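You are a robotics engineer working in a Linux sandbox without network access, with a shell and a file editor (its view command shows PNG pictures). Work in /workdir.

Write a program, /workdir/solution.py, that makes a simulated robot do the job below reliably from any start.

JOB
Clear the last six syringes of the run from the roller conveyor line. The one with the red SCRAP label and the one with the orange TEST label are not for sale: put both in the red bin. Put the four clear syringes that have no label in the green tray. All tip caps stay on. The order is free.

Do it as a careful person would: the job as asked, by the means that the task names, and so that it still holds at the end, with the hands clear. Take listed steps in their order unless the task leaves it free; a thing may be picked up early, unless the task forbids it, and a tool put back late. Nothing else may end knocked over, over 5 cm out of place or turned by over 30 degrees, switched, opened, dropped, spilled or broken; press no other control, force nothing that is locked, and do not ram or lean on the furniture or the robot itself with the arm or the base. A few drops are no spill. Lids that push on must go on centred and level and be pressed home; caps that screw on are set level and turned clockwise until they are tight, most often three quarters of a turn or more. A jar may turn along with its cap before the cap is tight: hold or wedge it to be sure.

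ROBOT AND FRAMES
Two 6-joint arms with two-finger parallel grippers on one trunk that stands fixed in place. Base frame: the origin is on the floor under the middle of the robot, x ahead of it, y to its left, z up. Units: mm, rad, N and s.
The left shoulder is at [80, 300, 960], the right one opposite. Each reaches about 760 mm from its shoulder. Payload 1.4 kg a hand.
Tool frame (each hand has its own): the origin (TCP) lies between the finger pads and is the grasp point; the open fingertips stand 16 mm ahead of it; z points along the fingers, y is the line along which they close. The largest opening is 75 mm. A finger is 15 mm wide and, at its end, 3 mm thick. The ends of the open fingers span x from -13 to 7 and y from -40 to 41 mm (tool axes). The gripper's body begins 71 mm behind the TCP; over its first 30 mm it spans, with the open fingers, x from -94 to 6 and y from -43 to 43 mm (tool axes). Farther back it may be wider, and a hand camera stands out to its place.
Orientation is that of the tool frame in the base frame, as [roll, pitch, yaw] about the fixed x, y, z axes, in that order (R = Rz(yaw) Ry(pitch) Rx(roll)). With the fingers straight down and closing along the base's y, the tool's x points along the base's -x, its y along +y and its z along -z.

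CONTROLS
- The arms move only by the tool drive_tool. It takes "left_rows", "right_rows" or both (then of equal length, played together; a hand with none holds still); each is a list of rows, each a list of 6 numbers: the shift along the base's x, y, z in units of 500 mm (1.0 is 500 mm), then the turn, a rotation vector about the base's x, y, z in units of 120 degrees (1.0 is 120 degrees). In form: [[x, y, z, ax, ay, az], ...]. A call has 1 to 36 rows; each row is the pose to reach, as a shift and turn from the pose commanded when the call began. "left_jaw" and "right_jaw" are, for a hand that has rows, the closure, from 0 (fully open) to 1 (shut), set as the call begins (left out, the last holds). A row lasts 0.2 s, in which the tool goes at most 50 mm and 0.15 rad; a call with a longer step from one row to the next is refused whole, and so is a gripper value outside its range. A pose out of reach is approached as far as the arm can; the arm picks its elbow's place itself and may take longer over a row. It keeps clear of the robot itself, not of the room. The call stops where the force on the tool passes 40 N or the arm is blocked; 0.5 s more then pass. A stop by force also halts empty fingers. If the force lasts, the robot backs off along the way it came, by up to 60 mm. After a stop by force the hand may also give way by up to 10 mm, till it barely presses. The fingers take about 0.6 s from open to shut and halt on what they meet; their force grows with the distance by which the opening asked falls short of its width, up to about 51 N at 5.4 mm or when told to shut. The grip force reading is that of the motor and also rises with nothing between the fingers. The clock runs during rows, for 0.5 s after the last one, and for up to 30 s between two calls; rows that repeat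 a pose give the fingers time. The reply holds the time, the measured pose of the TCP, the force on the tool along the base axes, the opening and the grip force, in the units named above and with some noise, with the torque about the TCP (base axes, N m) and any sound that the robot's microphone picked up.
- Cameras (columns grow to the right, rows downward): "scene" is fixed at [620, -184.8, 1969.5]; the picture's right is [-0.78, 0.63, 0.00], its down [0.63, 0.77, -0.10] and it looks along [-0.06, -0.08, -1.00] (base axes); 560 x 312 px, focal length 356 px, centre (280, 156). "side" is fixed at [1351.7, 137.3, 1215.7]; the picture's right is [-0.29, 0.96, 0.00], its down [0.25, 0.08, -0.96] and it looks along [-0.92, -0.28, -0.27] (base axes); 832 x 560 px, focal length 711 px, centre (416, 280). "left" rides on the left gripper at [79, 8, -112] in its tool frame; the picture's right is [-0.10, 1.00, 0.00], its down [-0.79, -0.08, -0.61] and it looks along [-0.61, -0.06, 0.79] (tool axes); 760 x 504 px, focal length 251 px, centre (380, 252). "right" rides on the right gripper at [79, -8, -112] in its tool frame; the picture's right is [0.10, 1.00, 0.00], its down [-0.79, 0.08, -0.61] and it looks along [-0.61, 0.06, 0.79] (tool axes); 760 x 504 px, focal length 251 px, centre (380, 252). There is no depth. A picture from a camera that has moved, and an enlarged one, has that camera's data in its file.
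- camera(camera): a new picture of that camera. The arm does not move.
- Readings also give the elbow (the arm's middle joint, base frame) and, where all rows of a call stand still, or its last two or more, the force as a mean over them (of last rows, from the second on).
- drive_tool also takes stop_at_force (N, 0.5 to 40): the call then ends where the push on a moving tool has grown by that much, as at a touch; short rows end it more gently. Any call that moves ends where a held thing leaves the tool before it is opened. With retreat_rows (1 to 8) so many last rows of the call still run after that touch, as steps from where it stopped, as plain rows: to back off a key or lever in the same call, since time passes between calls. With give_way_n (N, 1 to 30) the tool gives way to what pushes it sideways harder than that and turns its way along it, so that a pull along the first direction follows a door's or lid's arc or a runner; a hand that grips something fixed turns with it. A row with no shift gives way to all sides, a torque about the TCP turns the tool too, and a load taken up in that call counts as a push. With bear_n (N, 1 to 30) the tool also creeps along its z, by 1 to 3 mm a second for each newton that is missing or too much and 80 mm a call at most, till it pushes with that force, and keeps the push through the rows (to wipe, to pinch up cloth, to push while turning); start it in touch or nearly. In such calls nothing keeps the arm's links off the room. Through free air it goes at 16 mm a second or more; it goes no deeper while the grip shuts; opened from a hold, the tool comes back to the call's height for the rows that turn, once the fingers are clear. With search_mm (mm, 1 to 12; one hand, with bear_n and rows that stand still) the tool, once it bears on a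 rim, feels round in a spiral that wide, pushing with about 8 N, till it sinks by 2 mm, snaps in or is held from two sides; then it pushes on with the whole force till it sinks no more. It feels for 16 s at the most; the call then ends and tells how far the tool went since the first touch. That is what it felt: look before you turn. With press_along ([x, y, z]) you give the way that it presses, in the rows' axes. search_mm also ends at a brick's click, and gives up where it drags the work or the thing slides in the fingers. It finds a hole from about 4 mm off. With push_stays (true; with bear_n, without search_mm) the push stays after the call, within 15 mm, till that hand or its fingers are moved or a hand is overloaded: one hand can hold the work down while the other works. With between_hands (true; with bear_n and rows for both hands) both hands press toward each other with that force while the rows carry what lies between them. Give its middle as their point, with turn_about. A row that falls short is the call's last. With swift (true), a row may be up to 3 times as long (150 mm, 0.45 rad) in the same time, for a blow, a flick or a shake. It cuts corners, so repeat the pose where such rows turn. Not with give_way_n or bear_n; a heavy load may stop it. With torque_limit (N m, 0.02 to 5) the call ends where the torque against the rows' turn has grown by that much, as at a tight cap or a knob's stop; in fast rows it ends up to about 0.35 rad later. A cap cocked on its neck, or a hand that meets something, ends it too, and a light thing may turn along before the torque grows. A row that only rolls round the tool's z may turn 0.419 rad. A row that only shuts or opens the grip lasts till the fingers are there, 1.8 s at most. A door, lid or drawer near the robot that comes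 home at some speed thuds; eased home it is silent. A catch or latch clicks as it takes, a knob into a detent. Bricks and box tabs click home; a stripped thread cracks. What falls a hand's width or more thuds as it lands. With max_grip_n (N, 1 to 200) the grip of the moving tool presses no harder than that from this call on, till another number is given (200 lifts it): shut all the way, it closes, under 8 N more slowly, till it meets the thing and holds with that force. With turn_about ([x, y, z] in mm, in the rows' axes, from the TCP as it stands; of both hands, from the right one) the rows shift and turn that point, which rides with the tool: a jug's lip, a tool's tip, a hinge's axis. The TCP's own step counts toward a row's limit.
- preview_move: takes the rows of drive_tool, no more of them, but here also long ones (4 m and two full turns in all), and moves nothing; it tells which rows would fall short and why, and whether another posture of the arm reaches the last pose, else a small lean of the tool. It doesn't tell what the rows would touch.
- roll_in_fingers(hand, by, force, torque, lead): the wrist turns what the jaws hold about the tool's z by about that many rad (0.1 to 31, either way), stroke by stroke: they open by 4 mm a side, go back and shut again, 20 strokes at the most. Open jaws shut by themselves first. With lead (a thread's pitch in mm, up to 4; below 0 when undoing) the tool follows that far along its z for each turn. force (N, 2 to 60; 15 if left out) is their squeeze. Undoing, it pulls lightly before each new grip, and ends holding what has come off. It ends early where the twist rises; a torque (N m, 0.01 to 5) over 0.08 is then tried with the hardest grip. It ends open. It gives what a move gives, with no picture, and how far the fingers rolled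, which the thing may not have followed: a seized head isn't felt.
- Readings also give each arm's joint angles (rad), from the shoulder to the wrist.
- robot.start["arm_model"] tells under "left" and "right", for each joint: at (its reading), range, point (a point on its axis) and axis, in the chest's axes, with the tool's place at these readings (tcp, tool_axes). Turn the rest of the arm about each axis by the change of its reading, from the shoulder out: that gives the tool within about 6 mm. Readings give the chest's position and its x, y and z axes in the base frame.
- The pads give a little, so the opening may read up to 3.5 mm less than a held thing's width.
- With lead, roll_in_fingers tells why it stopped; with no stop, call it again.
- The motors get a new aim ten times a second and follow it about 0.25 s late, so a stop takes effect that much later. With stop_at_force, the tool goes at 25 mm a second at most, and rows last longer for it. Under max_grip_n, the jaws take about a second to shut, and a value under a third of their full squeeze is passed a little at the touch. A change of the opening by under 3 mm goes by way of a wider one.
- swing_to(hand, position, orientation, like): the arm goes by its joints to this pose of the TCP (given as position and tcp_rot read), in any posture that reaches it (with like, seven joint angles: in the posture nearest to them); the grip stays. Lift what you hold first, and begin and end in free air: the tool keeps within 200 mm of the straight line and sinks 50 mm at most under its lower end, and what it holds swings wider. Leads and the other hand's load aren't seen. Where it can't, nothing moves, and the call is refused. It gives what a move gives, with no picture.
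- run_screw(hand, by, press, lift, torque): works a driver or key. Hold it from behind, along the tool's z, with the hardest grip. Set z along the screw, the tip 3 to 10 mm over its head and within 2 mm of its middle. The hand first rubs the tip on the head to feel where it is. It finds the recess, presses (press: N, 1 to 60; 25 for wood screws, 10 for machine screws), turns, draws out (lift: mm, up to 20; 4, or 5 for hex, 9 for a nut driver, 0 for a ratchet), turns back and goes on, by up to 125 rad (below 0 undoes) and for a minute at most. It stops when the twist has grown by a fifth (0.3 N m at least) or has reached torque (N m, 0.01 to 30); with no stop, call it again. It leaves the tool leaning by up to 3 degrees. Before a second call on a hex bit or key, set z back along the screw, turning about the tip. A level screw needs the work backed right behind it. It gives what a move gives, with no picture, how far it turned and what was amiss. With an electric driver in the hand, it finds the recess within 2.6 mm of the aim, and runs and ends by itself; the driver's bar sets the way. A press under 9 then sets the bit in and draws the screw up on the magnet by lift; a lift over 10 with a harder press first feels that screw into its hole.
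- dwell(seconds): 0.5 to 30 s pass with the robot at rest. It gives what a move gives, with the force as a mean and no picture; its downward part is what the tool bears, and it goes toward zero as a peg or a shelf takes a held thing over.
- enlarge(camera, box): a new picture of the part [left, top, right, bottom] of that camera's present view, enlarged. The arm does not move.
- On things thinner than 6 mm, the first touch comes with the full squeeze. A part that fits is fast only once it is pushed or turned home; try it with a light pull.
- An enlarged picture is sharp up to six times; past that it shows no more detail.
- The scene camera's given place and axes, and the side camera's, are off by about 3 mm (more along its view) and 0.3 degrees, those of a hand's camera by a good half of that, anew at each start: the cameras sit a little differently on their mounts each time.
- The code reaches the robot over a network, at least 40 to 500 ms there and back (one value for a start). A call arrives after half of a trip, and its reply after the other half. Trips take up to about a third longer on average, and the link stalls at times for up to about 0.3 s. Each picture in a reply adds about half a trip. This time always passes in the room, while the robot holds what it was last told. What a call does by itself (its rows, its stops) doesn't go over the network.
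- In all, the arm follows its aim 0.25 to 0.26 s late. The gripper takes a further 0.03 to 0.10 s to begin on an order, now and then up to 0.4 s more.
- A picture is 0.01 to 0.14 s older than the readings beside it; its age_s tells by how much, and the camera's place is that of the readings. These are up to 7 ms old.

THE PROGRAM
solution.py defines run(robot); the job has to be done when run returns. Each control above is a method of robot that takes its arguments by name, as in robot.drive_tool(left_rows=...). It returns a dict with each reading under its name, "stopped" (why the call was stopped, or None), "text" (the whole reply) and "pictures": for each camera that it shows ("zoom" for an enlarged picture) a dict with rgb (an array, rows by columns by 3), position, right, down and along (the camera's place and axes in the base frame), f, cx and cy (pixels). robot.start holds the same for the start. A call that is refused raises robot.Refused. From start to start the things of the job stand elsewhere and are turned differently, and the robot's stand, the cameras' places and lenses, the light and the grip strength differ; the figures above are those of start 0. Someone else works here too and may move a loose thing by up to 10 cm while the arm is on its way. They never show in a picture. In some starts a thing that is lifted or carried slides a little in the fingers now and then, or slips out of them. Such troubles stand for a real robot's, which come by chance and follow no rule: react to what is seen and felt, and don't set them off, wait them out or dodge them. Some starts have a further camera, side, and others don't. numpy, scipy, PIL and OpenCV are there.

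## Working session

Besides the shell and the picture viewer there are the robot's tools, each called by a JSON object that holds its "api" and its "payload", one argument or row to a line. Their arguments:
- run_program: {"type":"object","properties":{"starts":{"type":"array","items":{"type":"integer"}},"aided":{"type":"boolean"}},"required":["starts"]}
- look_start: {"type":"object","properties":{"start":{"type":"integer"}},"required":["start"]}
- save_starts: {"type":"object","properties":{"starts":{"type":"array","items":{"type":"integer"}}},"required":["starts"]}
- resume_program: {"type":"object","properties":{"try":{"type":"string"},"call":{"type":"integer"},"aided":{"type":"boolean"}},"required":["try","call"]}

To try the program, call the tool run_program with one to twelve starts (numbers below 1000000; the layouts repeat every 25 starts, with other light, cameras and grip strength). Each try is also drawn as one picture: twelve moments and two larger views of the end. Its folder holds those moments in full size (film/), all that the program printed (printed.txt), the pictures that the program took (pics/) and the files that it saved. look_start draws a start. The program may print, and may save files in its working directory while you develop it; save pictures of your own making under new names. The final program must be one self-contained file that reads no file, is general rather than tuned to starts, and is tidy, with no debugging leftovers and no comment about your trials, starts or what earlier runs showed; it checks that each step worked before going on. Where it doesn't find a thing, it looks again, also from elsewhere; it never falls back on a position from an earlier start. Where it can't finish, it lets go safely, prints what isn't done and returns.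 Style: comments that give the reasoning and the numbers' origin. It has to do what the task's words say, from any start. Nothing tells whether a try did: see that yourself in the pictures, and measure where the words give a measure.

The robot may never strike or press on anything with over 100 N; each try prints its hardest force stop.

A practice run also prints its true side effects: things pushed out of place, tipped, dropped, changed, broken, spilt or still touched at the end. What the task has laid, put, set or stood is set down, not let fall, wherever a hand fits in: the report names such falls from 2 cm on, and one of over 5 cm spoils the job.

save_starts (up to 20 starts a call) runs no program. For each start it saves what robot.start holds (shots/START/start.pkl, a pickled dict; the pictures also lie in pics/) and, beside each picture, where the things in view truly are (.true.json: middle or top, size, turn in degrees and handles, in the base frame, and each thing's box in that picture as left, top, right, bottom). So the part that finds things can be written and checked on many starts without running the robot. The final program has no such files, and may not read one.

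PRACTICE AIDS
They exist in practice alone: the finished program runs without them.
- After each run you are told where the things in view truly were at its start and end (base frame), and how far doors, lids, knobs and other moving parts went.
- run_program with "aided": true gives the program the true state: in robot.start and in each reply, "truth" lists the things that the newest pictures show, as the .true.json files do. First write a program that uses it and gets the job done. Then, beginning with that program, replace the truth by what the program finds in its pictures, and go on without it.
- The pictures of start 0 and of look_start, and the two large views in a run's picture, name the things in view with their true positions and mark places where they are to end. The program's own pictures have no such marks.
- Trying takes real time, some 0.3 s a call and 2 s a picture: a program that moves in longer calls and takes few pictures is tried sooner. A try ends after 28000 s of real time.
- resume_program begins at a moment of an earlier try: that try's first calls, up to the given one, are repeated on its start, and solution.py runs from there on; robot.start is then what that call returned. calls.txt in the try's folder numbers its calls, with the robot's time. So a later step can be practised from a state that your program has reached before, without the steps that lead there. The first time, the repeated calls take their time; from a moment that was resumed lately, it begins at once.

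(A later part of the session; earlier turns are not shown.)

{"api": "run_program", "payload": {
  "starts": [419626,511377,505803,893879,803205,514506,976207,806808,733259,951085,46686,187987]
}}

```text
start 419626: the program ran to its end; ended at 365 s after 208 calls; force stops 0; side effects: none; picture: runs/061_start419626/film.png
truly, at the start (base frame, mm): syringe middle [521.0, -568.0, 890.0], turned 0.0 degrees; syringe tray middle [636.0, -345.0, 870.0], turned 179.0 degrees; syringe middle [394.0, -567.0, 890.0], turned 0.0 degrees; syringe middle [331.0, -566.0, 890.0], turned 0.0 degrees; syringe middle [267.0, -567.0, 890.0], turned 0.0 degrees; test syringe middle [458.0, -563.0, 890.0], turned 180.0 degrees; reject bin middle [635.0, -175.0, 897.0], turned 90.0 degrees; scrap syringe middle [204.0, -563.0, 890.0], turned 180.0 degrees; syringe plunger middle [204.0, -584.0, 890.0], slid to -0.0 (shut 0.0, open 66.0); tip cap middle [203.0, -497.0, 890.0], turned 180.0 degrees; syringe plunger middle [267.0, -588.0, 890.0], slid to 0.0 (shut 0.0, open 66.0); tip cap middle [267.0, -501.0, 891.0], turned 0.0 degrees; syringe plunger middle [331.0, -587.0, 890.0], slid to 0.0 (shut 0.0, open 66.0); tip cap middle [331.0, -500.0, 891.0], turned 0.0 degrees; roller chain middle [346.0, -560.0, 879.0], slid to -0.0 (shut -4.0, open 36.0); syringe plunger middle [394.0, -588.0, 890.0], slid to -0.0 (shut 0.0, open 66.0)
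truly, at the end (base frame, mm): syringe middle [584.0, -335.0, 875.0], turned 178.0 degrees; syringe tray middle [636.0, -345.0, 870.0], turned 179.0 degrees; syringe middle [618.0, -340.0, 875.0], turned 172.0 degrees; syringe middle [653.0, -334.0, 875.0], turned 2.0 degrees; syringe middle [688.0, -355.0, 875.0], turned 2.0 degrees; test syringe middle [646.0, -166.0, 875.0], turned -85.0 degrees; reject bin middle [635.0, -176.0, 897.0], turned 92.0 degrees; scrap syringe middle [655.0, -204.0, 875.0], turned -81.0 degrees; tip cap middle [580.0, -169.0, 872.0], turned -85.0 degrees; tip cap middle [590.0, -216.0, 872.0], turned -81.0 degrees
truly, parts that move: syringe plunger slides from 0 (shut) to 66 (open) mm: -0 at the start, -0 to -0 on the way, 0 at the end; roller chain slides from -4 (shut) to 36 (open) mm: -0 at the start, -0 to -0 on the way, -0 at the end; conveyor emergency stop slides from 0 (shut) to 8 (open) mm: 0 at the start, 0 to 0 on the way, 0 at the end; speed dial turns from 0 (shut) to 100 (open) degrees: 50 at the start, 50 to 50 on the way, 50 at the end
Done: 4 of 4 syringes seen in the green tray.
Done: 2 of 2 syringes seen in the red bin.

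start 511377: the program ran to its end; ended at 393 s after 212 calls; force stops 0; side effects: none; picture: runs/061_start511377/film.png
truly, at the start (base frame, mm): syringe middle [471.0, -568.0, 890.0], turned 0.0 degrees; syringe tray middle [585.0, -330.0, 870.0], turned 90.0 degrees; syringe middle [344.0, -567.0, 890.0], turned 0.0 degrees; syringe middle [281.0, -566.0, 890.0], turned 0.0 degrees; syringe middle [217.0, -567.0, 890.0], turned 0.0 degrees; test syringe middle [408.0, -563.0, 890.0], turned 180.0 degrees; reject bin middle [570.0, -168.0, 897.0], turned 79.0 degrees; scrap syringe middle [154.0, -563.0, 890.0], turned 180.0 degrees; syringe plunger middle [154.0, -584.0, 890.0], slid to -0.0 (shut 0.0, open 66.0); tip cap middle [153.0, -497.0, 890.0], turned 180.0 degrees; syringe plunger middle [217.0, -588.0, 890.0], slid to 0.0 (shut 0.0, open 66.0); tip cap middle [217.0, -501.0, 891.0], turned 0.0 degrees; syringe plunger middle [281.0, -587.0, 890.0], slid to 0.0 (shut 0.0, open 66.0); tip cap middle [281.0, -500.0, 891.0], turned 0.0 degrees; roller chain middle [296.0, -560.0, 879.0], slid to -0.0 (shut -4.0, open 36.0); syringe plunger middle [344.0, -588.0, 890.0], slid to -0.0 (shut 0.0, open 66.0)
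truly, at the end (base frame, mm): syringe middle [594.0, -310.0, 875.0], turned 91.0 degrees; syringe tray middle [585.0, -330.0, 870.0], turned 90.0 degrees; syringe middle [591.0, -346.0, 875.0], turned 79.0 degrees; syringe middle [593.0, -383.0, 875.0], turned 86.0 degrees; syringe middle [591.0, -277.0, 875.0], turned 92.0 degrees; test syringe middle [589.0, -143.0, 875.0], turned -101.0 degrees; reject bin middle [570.0, -168.0, 897.0], turned 79.0 degrees; scrap syringe middle [580.0, -178.0, 875.0], turned -100.0 degrees; tip cap middle [515.0, -167.0, 872.0], turned -100.0 degrees; tip cap middle [525.0, -129.0, 872.0], turned -101.0 degrees; tip cap middle [525.0, -278.0, 872.0], turned 92.0 degrees; tip cap middle [528.0, -311.0, 872.0], turned 91.0 degrees; syringe plunger middle [601.0, -181.0, 876.0], slid to -0.0 (shut 0.0, open 66.0); syringe plunger middle [610.0, -148.0, 876.0], slid to -0.0 (shut 0.0, open 66.0); sponge middle [680.0, -20.0, 876.0]; tip cap middle [525.0, -350.0, 872.0], turned 78.0 degrees
truly, parts that move: syringe plunger slides from 0 (shut) to 66 (open) mm: -0 at the start, -0 to -0 on the way, -0 at the end; roller chain slides from -4 (shut) to 36 (open) mm: -0 at the start, -0 to -0 on the way, -0 at the end; conveyor emergency stop slides from 0 (shut) to 8 (open) mm: 0 at the start, 0 to 0 on the way, 0 at the end; speed dial turns from 0 (shut) to 100 (open) degrees: 50 at the start, 50 to 50 on the way, 50 at the end
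Done: 4 of 4 syringes seen in the green tray.
Done: 2 of 2 syringes seen in the red bin.

start 505803: the program ran to its end; ended at 311 s after 210 calls; force stops 0; side effects: none; picture: runs/061_start505803/film.png
truly, at the start (base frame, mm): syringe middle [521.0, -568.0, 890.0], turned 0.0 degrees; syringe tray middle [622.0, -354.0, 872.0], turned -80.0 degrees; syringe middle [394.0, -567.0, 890.0], turned 0.0 degrees; syringe middle [331.0, -566.0, 890.0], turned 0.0 degrees; syringe middle [267.0, -567.0, 890.0], turned 0.0 degrees; test syringe middle [458.0, -563.0, 890.0], turned 180.0 degrees; reject bin middle [614.0, -161.0, 897.0], turned -86.0 degrees; scrap syringe middle [204.0, -563.0, 890.0], turned 180.0 degrees; tip cap middle [203.0, -497.0, 890.0], turned 180.0 degrees; syringe plunger middle [204.0, -584.0, 890.0], slid to -0.0 (shut 0.0, open 66.0); tip cap middle [267.0, -501.0, 891.0], turned 0.0 degrees; syringe plunger middle [267.0, -588.0, 890.0], slid to 0.0 (shut 0.0, open 66.0); tip cap middle [331.0, -500.0, 891.0], turned 0.0 degrees; syringe plunger middle [331.0, -587.0, 890.0], slid to 0.0 (shut 0.0, open 66.0); roller chain middle [346.0, -560.0, 879.0], slid to -0.0 (shut -4.0, open 36.0); tip cap middle [394.0, -501.0, 891.0], turned 0.0 degrees
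truly, at the end (base frame, mm): syringe middle [634.0, -361.0, 875.0], turned 100.0 degrees; syringe tray middle [622.0, -350.0, 870.0], turned -80.0 degrees; syringe middle [621.0, -302.0, 875.0], turned 99.0 degrees; syringe middle [641.0, -398.0, 875.0], turned 99.0 degrees; syringe middle [628.0, -331.0, 875.0], turned 102.0 degrees; test syringe middle [623.0, -148.0, 875.0], turned -66.0 degrees; reject bin middle [614.0, -163.0, 897.0], turned -85.0 degrees; scrap syringe middle [632.0, -190.0, 875.0], turned -84.0 degrees; tip cap middle [557.0, -152.0, 872.0], turned -65.0 degrees; tip cap middle [567.0, -200.0, 872.0], turned -84.0 degrees; tip cap middle [556.0, -314.0, 872.0], turned 99.0 degrees; tip cap middle [563.0, -343.0, 872.0], turned 102.0 degrees
truly, parts that move: syringe plunger slides from 0 (shut) to 66 (open) mm: -0 at the start, -0 to -0 on the way, 0 at the end; roller chain slides from -4 (shut) to 36 (open) mm: -0 at the start, -0 to -0 on the way, -0 at the end; speed dial turns from 0 (shut) to 100 (open) degrees: 50 at the start, 50 to 50 on the way, 50 at the end; conveyor emergency stop slides from 0 (shut) to 8 (open) mm: 0 at the start, 0 to 0 on the way, 0 at the end
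Done: 4 of 4 syringes seen in the green tray.
Done: 2 of 2 syringes seen in the red bin.

start 893879: the program ran to its end; ended at 411 s after 243 calls; force stops 0; side effects: none; picture: runs/061_start893879/film.png
truly, at the start (base frame, mm): syringe middle [521.0, -568.0, 890.0], turned 0.0 degrees; syringe tray middle [616.0, -343.0, 872.0], turned 68.0 degrees; syringe middle [394.0, -567.0, 890.0], turned 0.0 degrees; syringe middle [331.0, -566.0, 890.0], turned 0.0 degrees; syringe middle [267.0, -567.0, 890.0], turned 0.0 degrees; test syringe middle [458.0, -563.0, 890.0], turned 180.0 degrees; reject bin middle [704.0, -154.0, 897.0], turned 92.0 degrees; scrap syringe middle [204.0, -563.0, 890.0], turned 180.0 degrees; syringe plunger middle [204.0, -584.0, 890.0], slid to -0.0 (shut 0.0, open 66.0); tip cap middle [203.0, -497.0, 890.0], turned 180.0 degrees; tip cap middle [267.0, -501.0, 891.0], turned 0.0 degrees; syringe plunger middle [267.0, -588.0, 890.0], slid to 0.0 (shut 0.0, open 66.0); tip cap middle [331.0, -500.0, 891.0], turned 0.0 degrees; syringe plunger middle [331.0, -587.0, 890.0], slid to 0.0 (shut 0.0, open 66.0); roller chain middle [346.0, -560.0, 879.0], slid to -0.0 (shut -4.0, open 36.0); tip cap middle [394.0, -501.0, 891.0], turned 0.0 degrees
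truly, at the end (base frame, mm): syringe middle [632.0, -325.0, 876.0], turned 68.0 degrees; syringe tray middle [616.0, -343.0, 872.0], turned 68.0 degrees; syringe middle [619.0, -357.0, 877.0], turned 61.0 degrees; syringe middle [604.0, -387.0, 878.0], turned 64.0 degrees; syringe middle [644.0, -295.0, 875.0], turned 69.0 degrees; test syringe middle [714.0, -151.0, 875.0], turned -87.0 degrees; reject bin middle [704.0, -154.0, 897.0], turned 92.0 degrees; scrap syringe middle [714.0, -109.0, 875.0], turned -95.0 degrees; tip cap middle [583.0, -270.0, 873.0], turned 69.0 degrees; tip cap middle [571.0, -301.0, 873.0], turned 68.0 degrees; tip cap middle [557.0, -335.0, 874.0], turned 61.0 degrees; tip cap middle [542.0, -363.0, 875.0], turned 64.0 degrees
truly, parts that move: syringe plunger slides from 0 (shut) to 66 (open) mm: -0 at the start, -0 to -0 on the way, -0 at the end; roller chain slides from -4 (shut) to 36 (open) mm: -0 at the start, -0 to -0 on the way, -0 at the end; speed dial turns from 0 (shut) to 100 (open) degrees: 50 at the start, 50 to 50 on the way, 50 at the end; conveyor emergency stop slides from 0 (shut) to 8 (open) mm: 0 at the start, 0 to 0 on the way, 0 at the end
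Done: 4 of 4 syringes seen in the green tray.
Done: 2 of 2 syringes seen in the red bin.

start 803205: the program ran to its end; ended at 386 s after 217 calls; force stops 0; side effects: none; picture: runs/061_start803205/film.png
truly, at the start (base frame, mm): syringe middle [521.0, -568.0, 890.0], turned 0.0 degrees; syringe tray middle [608.0, -349.0, 870.0], turned -97.0 degrees; syringe middle [394.0, -567.0, 890.0], turned 0.0 degrees; syringe middle [331.0, -566.0, 890.0], turned 0.0 degrees; syringe middle [267.0, -567.0, 890.0], turned 0.0 degrees; test syringe middle [458.0, -563.0, 890.0], turned 180.0 degrees; reject bin middle [635.0, -175.0, 897.0], turned 90.0 degrees; scrap syringe middle [204.0, -563.0, 890.0], turned 180.0 degrees; syringe plunger middle [204.0, -584.0, 890.0], slid to -0.0 (shut 0.0, open 66.0); tip cap middle [203.0, -497.0, 890.0], turned 180.0 degrees; syringe plunger middle [267.0, -588.0, 890.0], slid to 0.0 (shut 0.0, open 66.0); tip cap middle [267.0, -501.0, 891.0], turned 0.0 degrees; syringe plunger middle [331.0, -587.0, 890.0], slid to 0.0 (shut 0.0, open 66.0); tip cap middle [331.0, -500.0, 891.0], turned 0.0 degrees; roller chain middle [346.0, -560.0, 879.0], slid to -0.0 (shut -4.0, open 36.0); syringe plunger middle [394.0, -588.0, 890.0], slid to -0.0 (shut 0.0, open 66.0)
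truly, at the end (base frame, mm): syringe middle [621.0, -332.0, 875.0], turned 84.0 degrees; syringe tray middle [608.0, -349.0, 870.0], turned -97.0 degrees; syringe middle [614.0, -368.0, 875.0], turned 80.0 degrees; syringe middle [619.0, -300.0, 875.0], turned 80.0 degrees; syringe middle [608.0, -398.0, 875.0], turned 84.0 degrees; test syringe middle [647.0, -147.0, 875.0], turned -83.0 degrees; reject bin middle [635.0, -175.0, 897.0], turned 90.0 degrees; scrap syringe middle [649.0, -191.0, 875.0], turned -78.0 degrees; tip cap middle [581.0, -146.0, 872.0], turned -83.0 degrees; tip cap middle [585.0, -206.0, 872.0], turned -78.0 degrees; tip cap middle [554.0, -292.0, 872.0], turned 80.0 degrees; tip cap middle [555.0, -324.0, 872.0], turned 84.0 degrees; tip cap middle [548.0, -360.0, 872.0], turned 80.0 degrees
truly, parts that move: syringe plunger slides from 0 (shut) to 66 (open) mm: -0 at the start, -0 to -0 on the way, -0 at the end; roller chain slides from -4 (shut) to 36 (open) mm: -0 at the start, -0 to -0 on the way, -0 at the end; conveyor emergency stop slides from 0 (shut) to 8 (open) mm: 0 at the start, 0 to 0 on the way, 0 at the end; speed dial turns from 0 (shut) to 100 (open) degrees: 50 at the start, 50 to 50 on the way, 50 at the end
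Done: 4 of 4 syringes seen in the green tray.
Done: 2 of 2 syringes seen in the red bin.

start 514506: the program ran to its end; ended at 290 s after 202 calls; force stops 0; side effects: none; picture: runs/061_start514506/film.png
truly, at the start (base frame, mm): syringe middle [471.0, -568.0, 890.0], turned 0.0 degrees; syringe tray middle [568.0, -341.0, 870.0], turned 2.0 degrees; syringe middle [344.0, -567.0, 890.0], turned 0.0 degrees; syringe middle [281.0, -566.0, 890.0], turned 0.0 degrees; syringe middle [217.0, -567.0, 890.0], turned 0.0 degrees; test syringe middle [408.0, -563.0, 890.0], turned 180.0 degrees; reject bin middle [585.0, -175.0, 897.0], turned 90.0 degrees; scrap syringe middle [154.0, -563.0, 890.0], turned 180.0 degrees; tip cap middle [153.0, -497.0, 890.0], turned 180.0 degrees; syringe plunger middle [154.0, -584.0, 890.0], slid to -0.0 (shut 0.0, open 66.0); tip cap middle [217.0, -501.0, 891.0], turned 0.0 degrees; syringe plunger middle [217.0, -588.0, 890.0], slid to 0.0 (shut 0.0, open 66.0); tip cap middle [281.0, -500.0, 891.0], turned 0.0 degrees; syringe plunger middle [281.0, -587.0, 890.0], slid to 0.0 (shut 0.0, open 66.0); roller chain middle [296.0, -560.0, 879.0], slid to -0.0 (shut -4.0, open 36.0); tip cap middle [344.0, -501.0, 891.0], turned 0.0 degrees
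truly, at the end (base frame, mm): syringe middle [551.0, -352.0, 875.0], turned 3.0 degrees; syringe tray middle [568.0, -341.0, 870.0], turned 2.0 degrees; syringe middle [518.0, -351.0, 875.0], turned 0.0 degrees; syringe middle [590.0, -333.0, 875.0], turned 162.0 degrees; syringe middle [617.0, -352.0, 875.0], turned 7.0 degrees; test syringe middle [600.0, -154.0, 875.0], turned -89.0 degrees; reject bin middle [585.0, -175.0, 897.0], turned 90.0 degrees; scrap syringe middle [601.0, -183.0, 875.0], turned -90.0 degrees; tip cap middle [534.0, -152.0, 872.0], turned -89.0 degrees; tip cap middle [535.0, -185.0, 872.0], turned -90.0 degrees; tip cap middle [517.0, -285.0, 872.0], turned 0.0 degrees; tip cap middle [550.0, -286.0, 872.0], turned 3.0 degrees; syringe plunger middle [518.0, -372.0, 876.0], slid to 0.0 (shut 0.0, open 66.0); sponge middle [680.0, -20.0, 876.0]; syringe plunger middle [621.0, -154.0, 876.0], slid to -0.0 (shut 0.0, open 66.0); syringe plunger middle [622.0, -183.0, 876.0], slid to -0.0 (shut 0.0, open 66.0)
truly, parts that move: syringe plunger slides from 0 (shut) to 66 (open) mm: -0 at the start, -0 to -0 on the way, -0 at the end; roller chain slides from -4 (shut) to 36 (open) mm: -0 at the start, -0 to -0 on the way, -0 at the end; speed dial turns from 0 (shut) to 100 (open) degrees: 50 at the start, 50 to 50 on the way, 50 at the end; conveyor emergency stop slides from 0 (shut) to 8 (open) mm: 0 at the start, 0 to 0 on the way, 0 at the end
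Done: 4 of 4 syringes seen in the green tray.
Done: 2 of 2 syringes seen in the red bin.

start 976207: the program ran to its end; ended at 291 s after 217 calls; force stops 0; side effects: none; picture: runs/061_start976207/film.png
truly, at the start (base frame, mm): syringe middle [471.0, -568.0, 890.0], turned 0.0 degrees; syringe tray middle [585.0, -330.0, 870.0], turned 90.0 degrees; syringe middle [344.0, -567.0, 890.0], turned 0.0 degrees; syringe middle [281.0, -566.0, 890.0], turned 0.0 degrees; syringe middle [217.0, -567.0, 890.0], turned 0.0 degrees; test syringe middle [408.0, -563.0, 890.0], turned 180.0 degrees; reject bin middle [567.0, -170.0, 897.0], turned 98.0 degrees; scrap syringe middle [154.0, -563.0, 890.0], turned 180.0 degrees; tip cap middle [153.0, -497.0, 890.0], turned 180.0 degrees; syringe plunger middle [154.0, -584.0, 890.0], slid to -0.0 (shut 0.0, open 66.0); tip cap middle [217.0, -501.0, 891.0], turned 0.0 degrees; syringe plunger middle [217.0, -588.0, 890.0], slid to 0.0 (shut 0.0, open 66.0); tip cap middle [281.0, -500.0, 891.0], turned 0.0 degrees; syringe plunger middle [281.0, -587.0, 890.0], slid to 0.0 (shut 0.0, open 66.0); roller chain middle [296.0, -560.0, 879.0], slid to -0.0 (shut -4.0, open 36.0); tip cap middle [344.0, -501.0, 891.0], turned 0.0 degrees
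truly, at the end (base frame, mm): syringe middle [597.0, -347.0, 875.0], turned 91.0 degrees; syringe tray middle [585.0, -330.0, 870.0], turned 90.0 degrees; syringe middle [592.0, -314.0, 875.0], turned 88.0 degrees; syringe middle [592.0, -280.0, 875.0], turned 85.0 degrees; syringe middle [591.0, -384.0, 875.0], turned 91.0 degrees; test syringe middle [575.0, -152.0, 875.0], turned -80.0 degrees; reject bin middle [567.0, -170.0, 897.0], turned 98.0 degrees; scrap syringe middle [581.0, -184.0, 875.0], turned -83.0 degrees; tip cap middle [510.0, -161.0, 872.0], turned -80.0 degrees; tip cap middle [515.0, -192.0, 872.0], turned -83.0 degrees; tip cap middle [526.0, -281.0, 872.0], turned 85.0 degrees; tip cap middle [526.0, -314.0, 872.0], turned 88.0 degrees; syringe plunger middle [596.0, -149.0, 876.0], slid to -0.0 (shut 0.0, open 66.0); syringe plunger middle [602.0, -182.0, 876.0], slid to -0.0 (shut 0.0, open 66.0); tip cap middle [531.0, -347.0, 872.0], turned 91.0 degrees; sponge middle [680.0, -20.0, 876.0]
truly, parts that move: syringe plunger slides from 0 (shut) to 66 (open) mm: -0 at the start, -0 to -0 on the way, -0 at the end; roller chain slides from -4 (shut) to 36 (open) mm: -0 at the start, -0 to -0 on the way, -0 at the end; conveyor emergency stop slides from 0 (shut) to 8 (open) mm: 0 at the start, 0 to 0 on the way, 0 at the end; speed dial turns from 0 (shut) to 100 (open) degrees: 50 at the start, 50 to 50 on the way, 50 at the end
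Done: 4 of 4 syringes seen in the green tray.
Done: 2 of 2 syringes seen in the red bin.

start 806808: the program ran to its end; ended at 329 s after 216 calls; force stops 0; side effects: none; picture: runs/061_start806808/film.png
truly, at the start (base frame, mm): syringe middle [521.0, -568.0, 890.0], turned 0.0 degrees; syringe tray middle [613.0, -341.0, 870.0], turned 106.0 degrees; syringe middle [394.0, -567.0, 890.0], turned 0.0 degrees; syringe middle [331.0, -566.0, 890.0], turned 0.0 degrees; syringe middle [267.0, -567.0, 890.0], turned 0.0 degrees; test syringe middle [458.0, -563.0, 890.0], turned 180.0 degrees; reject bin middle [635.0, -175.0, 897.0], turned 90.0 degrees; scrap syringe middle [204.0, -563.0, 890.0], turned 180.0 degrees; tip cap middle [203.0, -497.0, 890.0], turned 180.0 degrees; syringe plunger middle [204.0, -584.0, 890.0], slid to -0.0 (shut 0.0, open 66.0); tip cap middle [267.0, -501.0, 891.0], turned 0.0 degrees; syringe plunger middle [267.0, -588.0, 890.0], slid to 0.0 (shut 0.0, open 66.0); tip cap middle [331.0, -500.0, 891.0], turned 0.0 degrees; syringe plunger middle [331.0, -587.0, 890.0], slid to 0.0 (shut 0.0, open 66.0); roller chain middle [346.0, -560.0, 879.0], slid to -0.0 (shut -4.0, open 36.0); tip cap middle [394.0, -501.0, 891.0], turned 0.0 degrees
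truly, at the end (base frame, mm): syringe middle [624.0, -352.0, 875.0], turned 108.0 degrees; syringe tray middle [613.0, -341.0, 870.0], turned 106.0 degrees; syringe middle [620.0, -321.0, 875.0], turned 104.0 degrees; syringe middle [610.0, -295.0, 875.0], turned 104.0 degrees; syringe middle [638.0, -390.0, 875.0], turned 108.0 degrees; test syringe middle [645.0, -164.0, 875.0], turned -87.0 degrees; reject bin middle [635.0, -175.0, 897.0], turned 90.0 degrees; scrap syringe middle [650.0, -202.0, 875.0], turned -92.0 degrees; tip cap middle [579.0, -166.0, 872.0], turned -87.0 degrees; tip cap middle [584.0, -201.0, 872.0], turned -92.0 degrees; tip cap middle [546.0, -312.0, 872.0], turned 104.0 degrees; tip cap middle [557.0, -340.0, 872.0], turned 104.0 degrees
truly, parts that move: syringe plunger slides from 0 (shut) to 66 (open) mm: -0 at the start, -0 to -0 on the way, 0 at the end; roller chain slides from -4 (shut) to 36 (open) mm: -0 at the start, -0 to -0 on the way, -0 at the end; conveyor emergency stop slides from 0 (shut) to 8 (open) mm: 0 at the start, 0 to 0 on the way, 0 at the end; speed dial turns from 0 (shut) to 100 (open) degrees: 50 at the start, 50 to 50 on the way, 50 at the end
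Done: 4 of 4 syringes seen in the green tray.
Done: 2 of 2 syringes seen in the red bin.

start 733259: the program ran to its end; ended at 306 s after 206 calls; force stops 0; side effects: none; picture: runs/061_start733259/film.png
truly, at the start (base frame, mm): syringe middle [521.0, -618.0, 890.0], turned 0.0 degrees; syringe tray middle [619.0, -377.0, 870.0], turned -109.0 degrees; syringe middle [394.0, -617.0, 890.0], turned 0.0 degrees; syringe middle [331.0, -616.0, 890.0], turned 0.0 degrees; syringe middle [267.0, -617.0, 890.0], turned 0.0 degrees; test syringe middle [458.0, -613.0, 890.0], turned 180.0 degrees; reject bin middle [599.0, -142.0, 897.0], turned -176.0 degrees; scrap syringe middle [204.0, -613.0, 890.0], turned 180.0 degrees; tip cap middle [203.0, -547.0, 890.0], turned 180.0 degrees; syringe plunger middle [204.0, -634.0, 890.0], slid to -0.0 (shut 0.0, open 66.0); tip cap middle [267.0, -551.0, 891.0], turned 0.0 degrees; syringe plunger middle [267.0, -638.0, 890.0], slid to 0.0 (shut 0.0, open 66.0); tip cap middle [331.0, -550.0, 891.0], turned 0.0 degrees; syringe plunger middle [331.0, -637.0, 890.0], slid to 0.0 (shut 0.0, open 66.0); roller chain middle [346.0, -610.0, 879.0], slid to -0.0 (shut -4.0, open 36.0); tip cap middle [394.0, -551.0, 891.0], turned 0.0 degrees
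truly, at the end (base frame, mm): syringe middle [635.0, -363.0, 875.0], turned 73.0 degrees; syringe tray middle [619.0, -377.0, 870.0], turned -109.0 degrees; syringe middle [623.0, -397.0, 875.0], turned 69.0 degrees; syringe middle [643.0, -330.0, 875.0], turned 67.0 degrees; syringe middle [611.0, -432.0, 875.0], turned 73.0 degrees; test syringe middle [643.0, -127.0, 875.0], turned 12.0 degrees; reject bin middle [599.0, -142.0, 897.0], turned -176.0 degrees; scrap syringe middle [620.0, -125.0, 875.0], turned 5.0 degrees; syringe plunger middle [617.0, -104.0, 876.0], slid to -0.0 (shut 0.0, open 66.0); tip cap middle [580.0, -310.0, 872.0], turned 67.0 degrees; tip cap middle [629.0, -190.0, 872.0], turned 5.0 degrees
truly, parts that move: syringe plunger slides from 0 (shut) to 66 (open) mm: -0 at the start, -0 to -0 on the way, -0 at the end; roller chain slides from -4 (shut) to 36 (open) mm: -0 at the start, -0 to -0 on the way, -0 at the end; conveyor emergency stop slides from 0 (shut) to 8 (open) mm: 0 at the start, 0 to 0 on the way, 0 at the end; speed dial turns from 0 (shut) to 100 (open) degrees: 50 at the start, 50 to 50 on the way, 50 at the end
Done: 4 of 4 syringes seen in the green tray.
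Done: 2 of 2 syringes seen in the red bin.

start 951085: the program ran to its end; ended at 434 s after 280 calls; force stops 0; side effects: none; picture: runs/061_start951085/film.png
truly, at the start (base frame, mm): syringe middle [521.0, -568.0, 890.0], turned 0.0 degrees; syringe tray middle [621.0, -348.0, 872.0], turned -178.0 degrees; syringe middle [394.0, -567.0, 890.0], turned 0.0 degrees; syringe middle [331.0, -566.0, 890.0], turned 0.0 degrees; syringe middle [267.0, -567.0, 890.0], turned 0.0 degrees; test syringe middle [458.0, -563.0, 890.0], turned 180.0 degrees; reject bin middle [626.0, -175.0, 897.0], turned -91.0 degrees; scrap syringe middle [204.0, -563.0, 890.0], turned 180.0 degrees; tip cap middle [203.0, -497.0, 890.0], turned 180.0 degrees; syringe plunger middle [204.0, -584.0, 890.0], slid to -0.0 (shut 0.0, open 66.0); tip cap middle [267.0, -501.0, 891.0], turned 0.0 degrees; syringe plunger middle [267.0, -588.0, 890.0], slid to 0.0 (shut 0.0, open 66.0); tip cap middle [331.0, -500.0, 891.0], turned 0.0 degrees; syringe plunger middle [331.0, -587.0, 890.0], slid to 0.0 (shut 0.0, open 66.0); roller chain middle [346.0, -560.0, 879.0], slid to -0.0 (shut -4.0, open 36.0); tip cap middle [394.0, -501.0, 891.0], turned 0.0 degrees
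truly, at the end (base frame, mm): syringe middle [610.0, -337.0, 875.0], turned -180.0 degrees; syringe tray middle [624.0, -346.0, 870.0], turned -179.0 degrees; syringe middle [579.0, -340.0, 875.0], turned 178.0 degrees; syringe middle [646.0, -355.0, 875.0], turned -1.0 degrees; syringe middle [673.0, -334.0, 875.0], turned 172.0 degrees; test syringe middle [637.0, -162.0, 875.0], turned -88.0 degrees; reject bin middle [626.0, -174.0, 897.0], turned -90.0 degrees; scrap syringe middle [636.0, -195.0, 875.0], turned -90.0 degrees; tip cap middle [571.0, -162.0, 872.0], turned -88.0 degrees; tip cap middle [570.0, -195.0, 872.0], turned -90.0 degrees; syringe plunger middle [579.0, -319.0, 876.0], slid to 0.0 (shut 0.0, open 66.0)
truly, parts that move: syringe plunger slides from 0 (shut) to 66 (open) mm: -0 at the start, -0 to -0 on the way, 0 at the end; roller chain slides from -4 (shut) to 36 (open) mm: -0 at the start, -0 to -0 on the way, -0 at the end; speed dial turns from 0 (shut) to 100 (open) degrees: 50 at the start, 50 to 50 on the way, 50 at the end; conveyor emergency stop slides from 0 (shut) to 8 (open) mm: 0 at the start, 0 to 0 on the way, 0 at the end
Done: 4 of 4 syringes seen in the green tray.
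Done: 2 of 2 syringes seen in the red bin.

start 46686: the program ran to its end; ended at 406 s after 208 calls; force stops 0; side effects: none; picture: runs/061_start46686/film.png
truly, at the start (base frame, mm): syringe middle [471.0, -618.0, 890.0], turned 0.0 degrees; syringe tray middle [576.0, -397.0, 870.0], turned -81.0 degrees; syringe middle [344.0, -617.0, 890.0], turned 0.0 degrees; syringe middle [281.0, -616.0, 890.0], turned 0.0 degrees; syringe middle [217.0, -617.0, 890.0], turned 0.0 degrees; test syringe middle [408.0, -613.0, 890.0], turned 180.0 degrees; reject bin middle [533.0, -199.0, 897.0], turned 5.0 degrees; scrap syringe middle [154.0, -613.0, 890.0], turned 180.0 degrees; tip cap middle [153.0, -547.0, 890.0], turned 180.0 degrees; tip cap middle [217.0, -551.0, 891.0], turned 0.0 degrees; syringe plunger middle [154.0, -634.0, 890.0], slid to -0.0 (shut 0.0, open 66.0); syringe plunger middle [217.0, -638.0, 890.0], slid to 0.0 (shut 0.0, open 66.0); tip cap middle [281.0, -550.0, 891.0], turned 0.0 degrees; syringe plunger middle [281.0, -637.0, 890.0], slid to 0.0 (shut 0.0, open 66.0); roller chain middle [296.0, -610.0, 879.0], slid to -0.0 (shut -4.0, open 36.0); tip cap middle [344.0, -551.0, 891.0], turned 0.0 degrees
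truly, at the end (base frame, mm): syringe middle [590.0, -415.0, 875.0], turned 100.0 degrees; syringe tray middle [576.0, -397.0, 870.0], turned -81.0 degrees; syringe middle [579.0, -382.0, 875.0], turned 97.0 degrees; syringe middle [575.0, -344.0, 875.0], turned 98.0 degrees; syringe middle [596.0, -444.0, 875.0], turned 101.0 degrees; test syringe middle [573.0, -185.0, 875.0], turned 72.0 degrees; reject bin middle [533.0, -199.0, 897.0], turned 5.0 degrees; scrap syringe middle [543.0, -188.0, 875.0], turned 4.0 degrees; syringe plunger middle [542.0, -167.0, 876.0], slid to 0.0 (shut 0.0, open 66.0); syringe plunger middle [572.0, -164.0, 876.0], slid to 0.0 (shut 0.0, open 66.0); tip cap middle [548.0, -254.0, 872.0], turned 4.0 degrees; tip cap middle [510.0, -356.0, 872.0], turned 98.0 degrees; tip cap middle [576.0, -250.0, 872.0], turned 72.0 degrees; tip cap middle [514.0, -392.0, 872.0], turned 97.0 degrees
truly, parts that move: syringe plunger slides from 0 (shut) to 66 (open) mm: -0 at the start, -0 to -0 on the way, 0 at the end; roller chain slides from -4 (shut) to 36 (open) mm: -0 at the start, -0 to -0 on the way, -0 at the end; speed dial turns from 0 (shut) to 100 (open) degrees: 50 at the start, 50 to 50 on the way, 50 at the end; conveyor emergency stop slides from 0 (shut) to 8 (open) mm: 0 at the start, 0 to 0 on the way, 0 at the end
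Done: 4 of 4 syringes seen in the green tray.
Done: 2 of 2 syringes seen in the red bin.

start 187987: the program ran to its end; ended at 358 s after 216 calls; force stops 0; side effects: none; picture: runs/061_start187987/film.png
truly, at the start (base frame, mm): syringe middle [521.0, -568.0, 890.0], turned 0.0 degrees; syringe tray middle [628.0, -348.0, 872.0], turned -105.0 degrees; syringe middle [394.0, -567.0, 890.0], turned 0.0 degrees; syringe middle [331.0, -566.0, 890.0], turned 0.0 degrees; syringe middle [267.0, -567.0, 890.0], turned 0.0 degrees; test syringe middle [458.0, -563.0, 890.0], turned 180.0 degrees; reject bin middle [635.0, -175.0, 897.0], turned 90.0 degrees; scrap syringe middle [204.0, -563.0, 890.0], turned 180.0 degrees; syringe plunger middle [204.0, -584.0, 890.0], slid to -0.0 (shut 0.0, open 66.0); tip cap middle [203.0, -497.0, 890.0], turned 180.0 degrees; tip cap middle [267.0, -501.0, 891.0], turned 0.0 degrees; syringe plunger middle [267.0, -588.0, 890.0], slid to 0.0 (shut 0.0, open 66.0); tip cap middle [331.0, -500.0, 891.0], turned 0.0 degrees; syringe plunger middle [331.0, -587.0, 890.0], slid to 0.0 (shut 0.0, open 66.0); roller chain middle [346.0, -560.0, 879.0], slid to -0.0 (shut -4.0, open 36.0); tip cap middle [394.0, -501.0, 891.0], turned 0.0 degrees
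truly, at the end (base frame, mm): syringe middle [644.0, -326.0, 876.0], turned 77.0 degrees; syringe tray middle [629.0, -344.0, 871.0], turned -105.0 degrees; syringe middle [634.0, -359.0, 877.0], turned 70.0 degrees; syringe middle [625.0, -390.0, 878.0], turned 71.0 degrees; syringe middle [650.0, -298.0, 875.0], turned 79.0 degrees; test syringe middle [647.0, -145.0, 875.0], turned -83.0 degrees; reject bin middle [635.0, -175.0, 897.0], turned 90.0 degrees; scrap syringe middle [649.0, -178.0, 875.0], turned -99.0 degrees; tip cap middle [581.0, -143.0, 872.0], turned -83.0 degrees; tip cap middle [584.0, -167.0, 872.0], turned -99.0 degrees; tip cap middle [585.0, -284.0, 873.0], turned 79.0 degrees; tip cap middle [579.0, -312.0, 873.0], turned 77.0 degrees
truly, parts that move: syringe plunger slides from 0 (shut) to 66 (open) mm: -0 at the start, -0 to -0 on the way, -0 at the end; roller chain slides from -4 (shut) to 36 (open) mm: -0 at the start, -0 to -0 on the way, -0 at the end; speed dial turns from 0 (shut) to 100 (open) degrees: 50 at the start, 50 to 50 on the way, 50 at the end; conveyor emergency stop slides from 0 (shut) to 8 (open) mm: 0 at the start, 0 to 0 on the way, 0 at the end
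Done: 4 of 4 syringes seen in the green tray.
Done: 2 of 2 syringes seen in the red bin.
```

```bash
cd /workdir; grep -c Backing runs/061*/printed.txt | tr '\n' ' '; md5sum solution.py
```

```text
runs/061_start187987/printed.txt:0 runs/061_start419626/printed.txt:0 runs/061_start46686/printed.txt:0 runs/061_start505803/printed.txt:0 runs/061_start511377/printed.txt:0 runs/061_start514506/printed.txt:0 runs/061_start733259/printed.txt:0 runs/061_start803205/printed.txt:0 runs/061_start806808/printed.txt:0 runs/061_start893879/printed.txt:0 runs/061_start951085/printed.txt:0 runs/061_start976207/printed.txt:0 0dc61f37f676fad21b36e2f7703d47b7  solution.py
```

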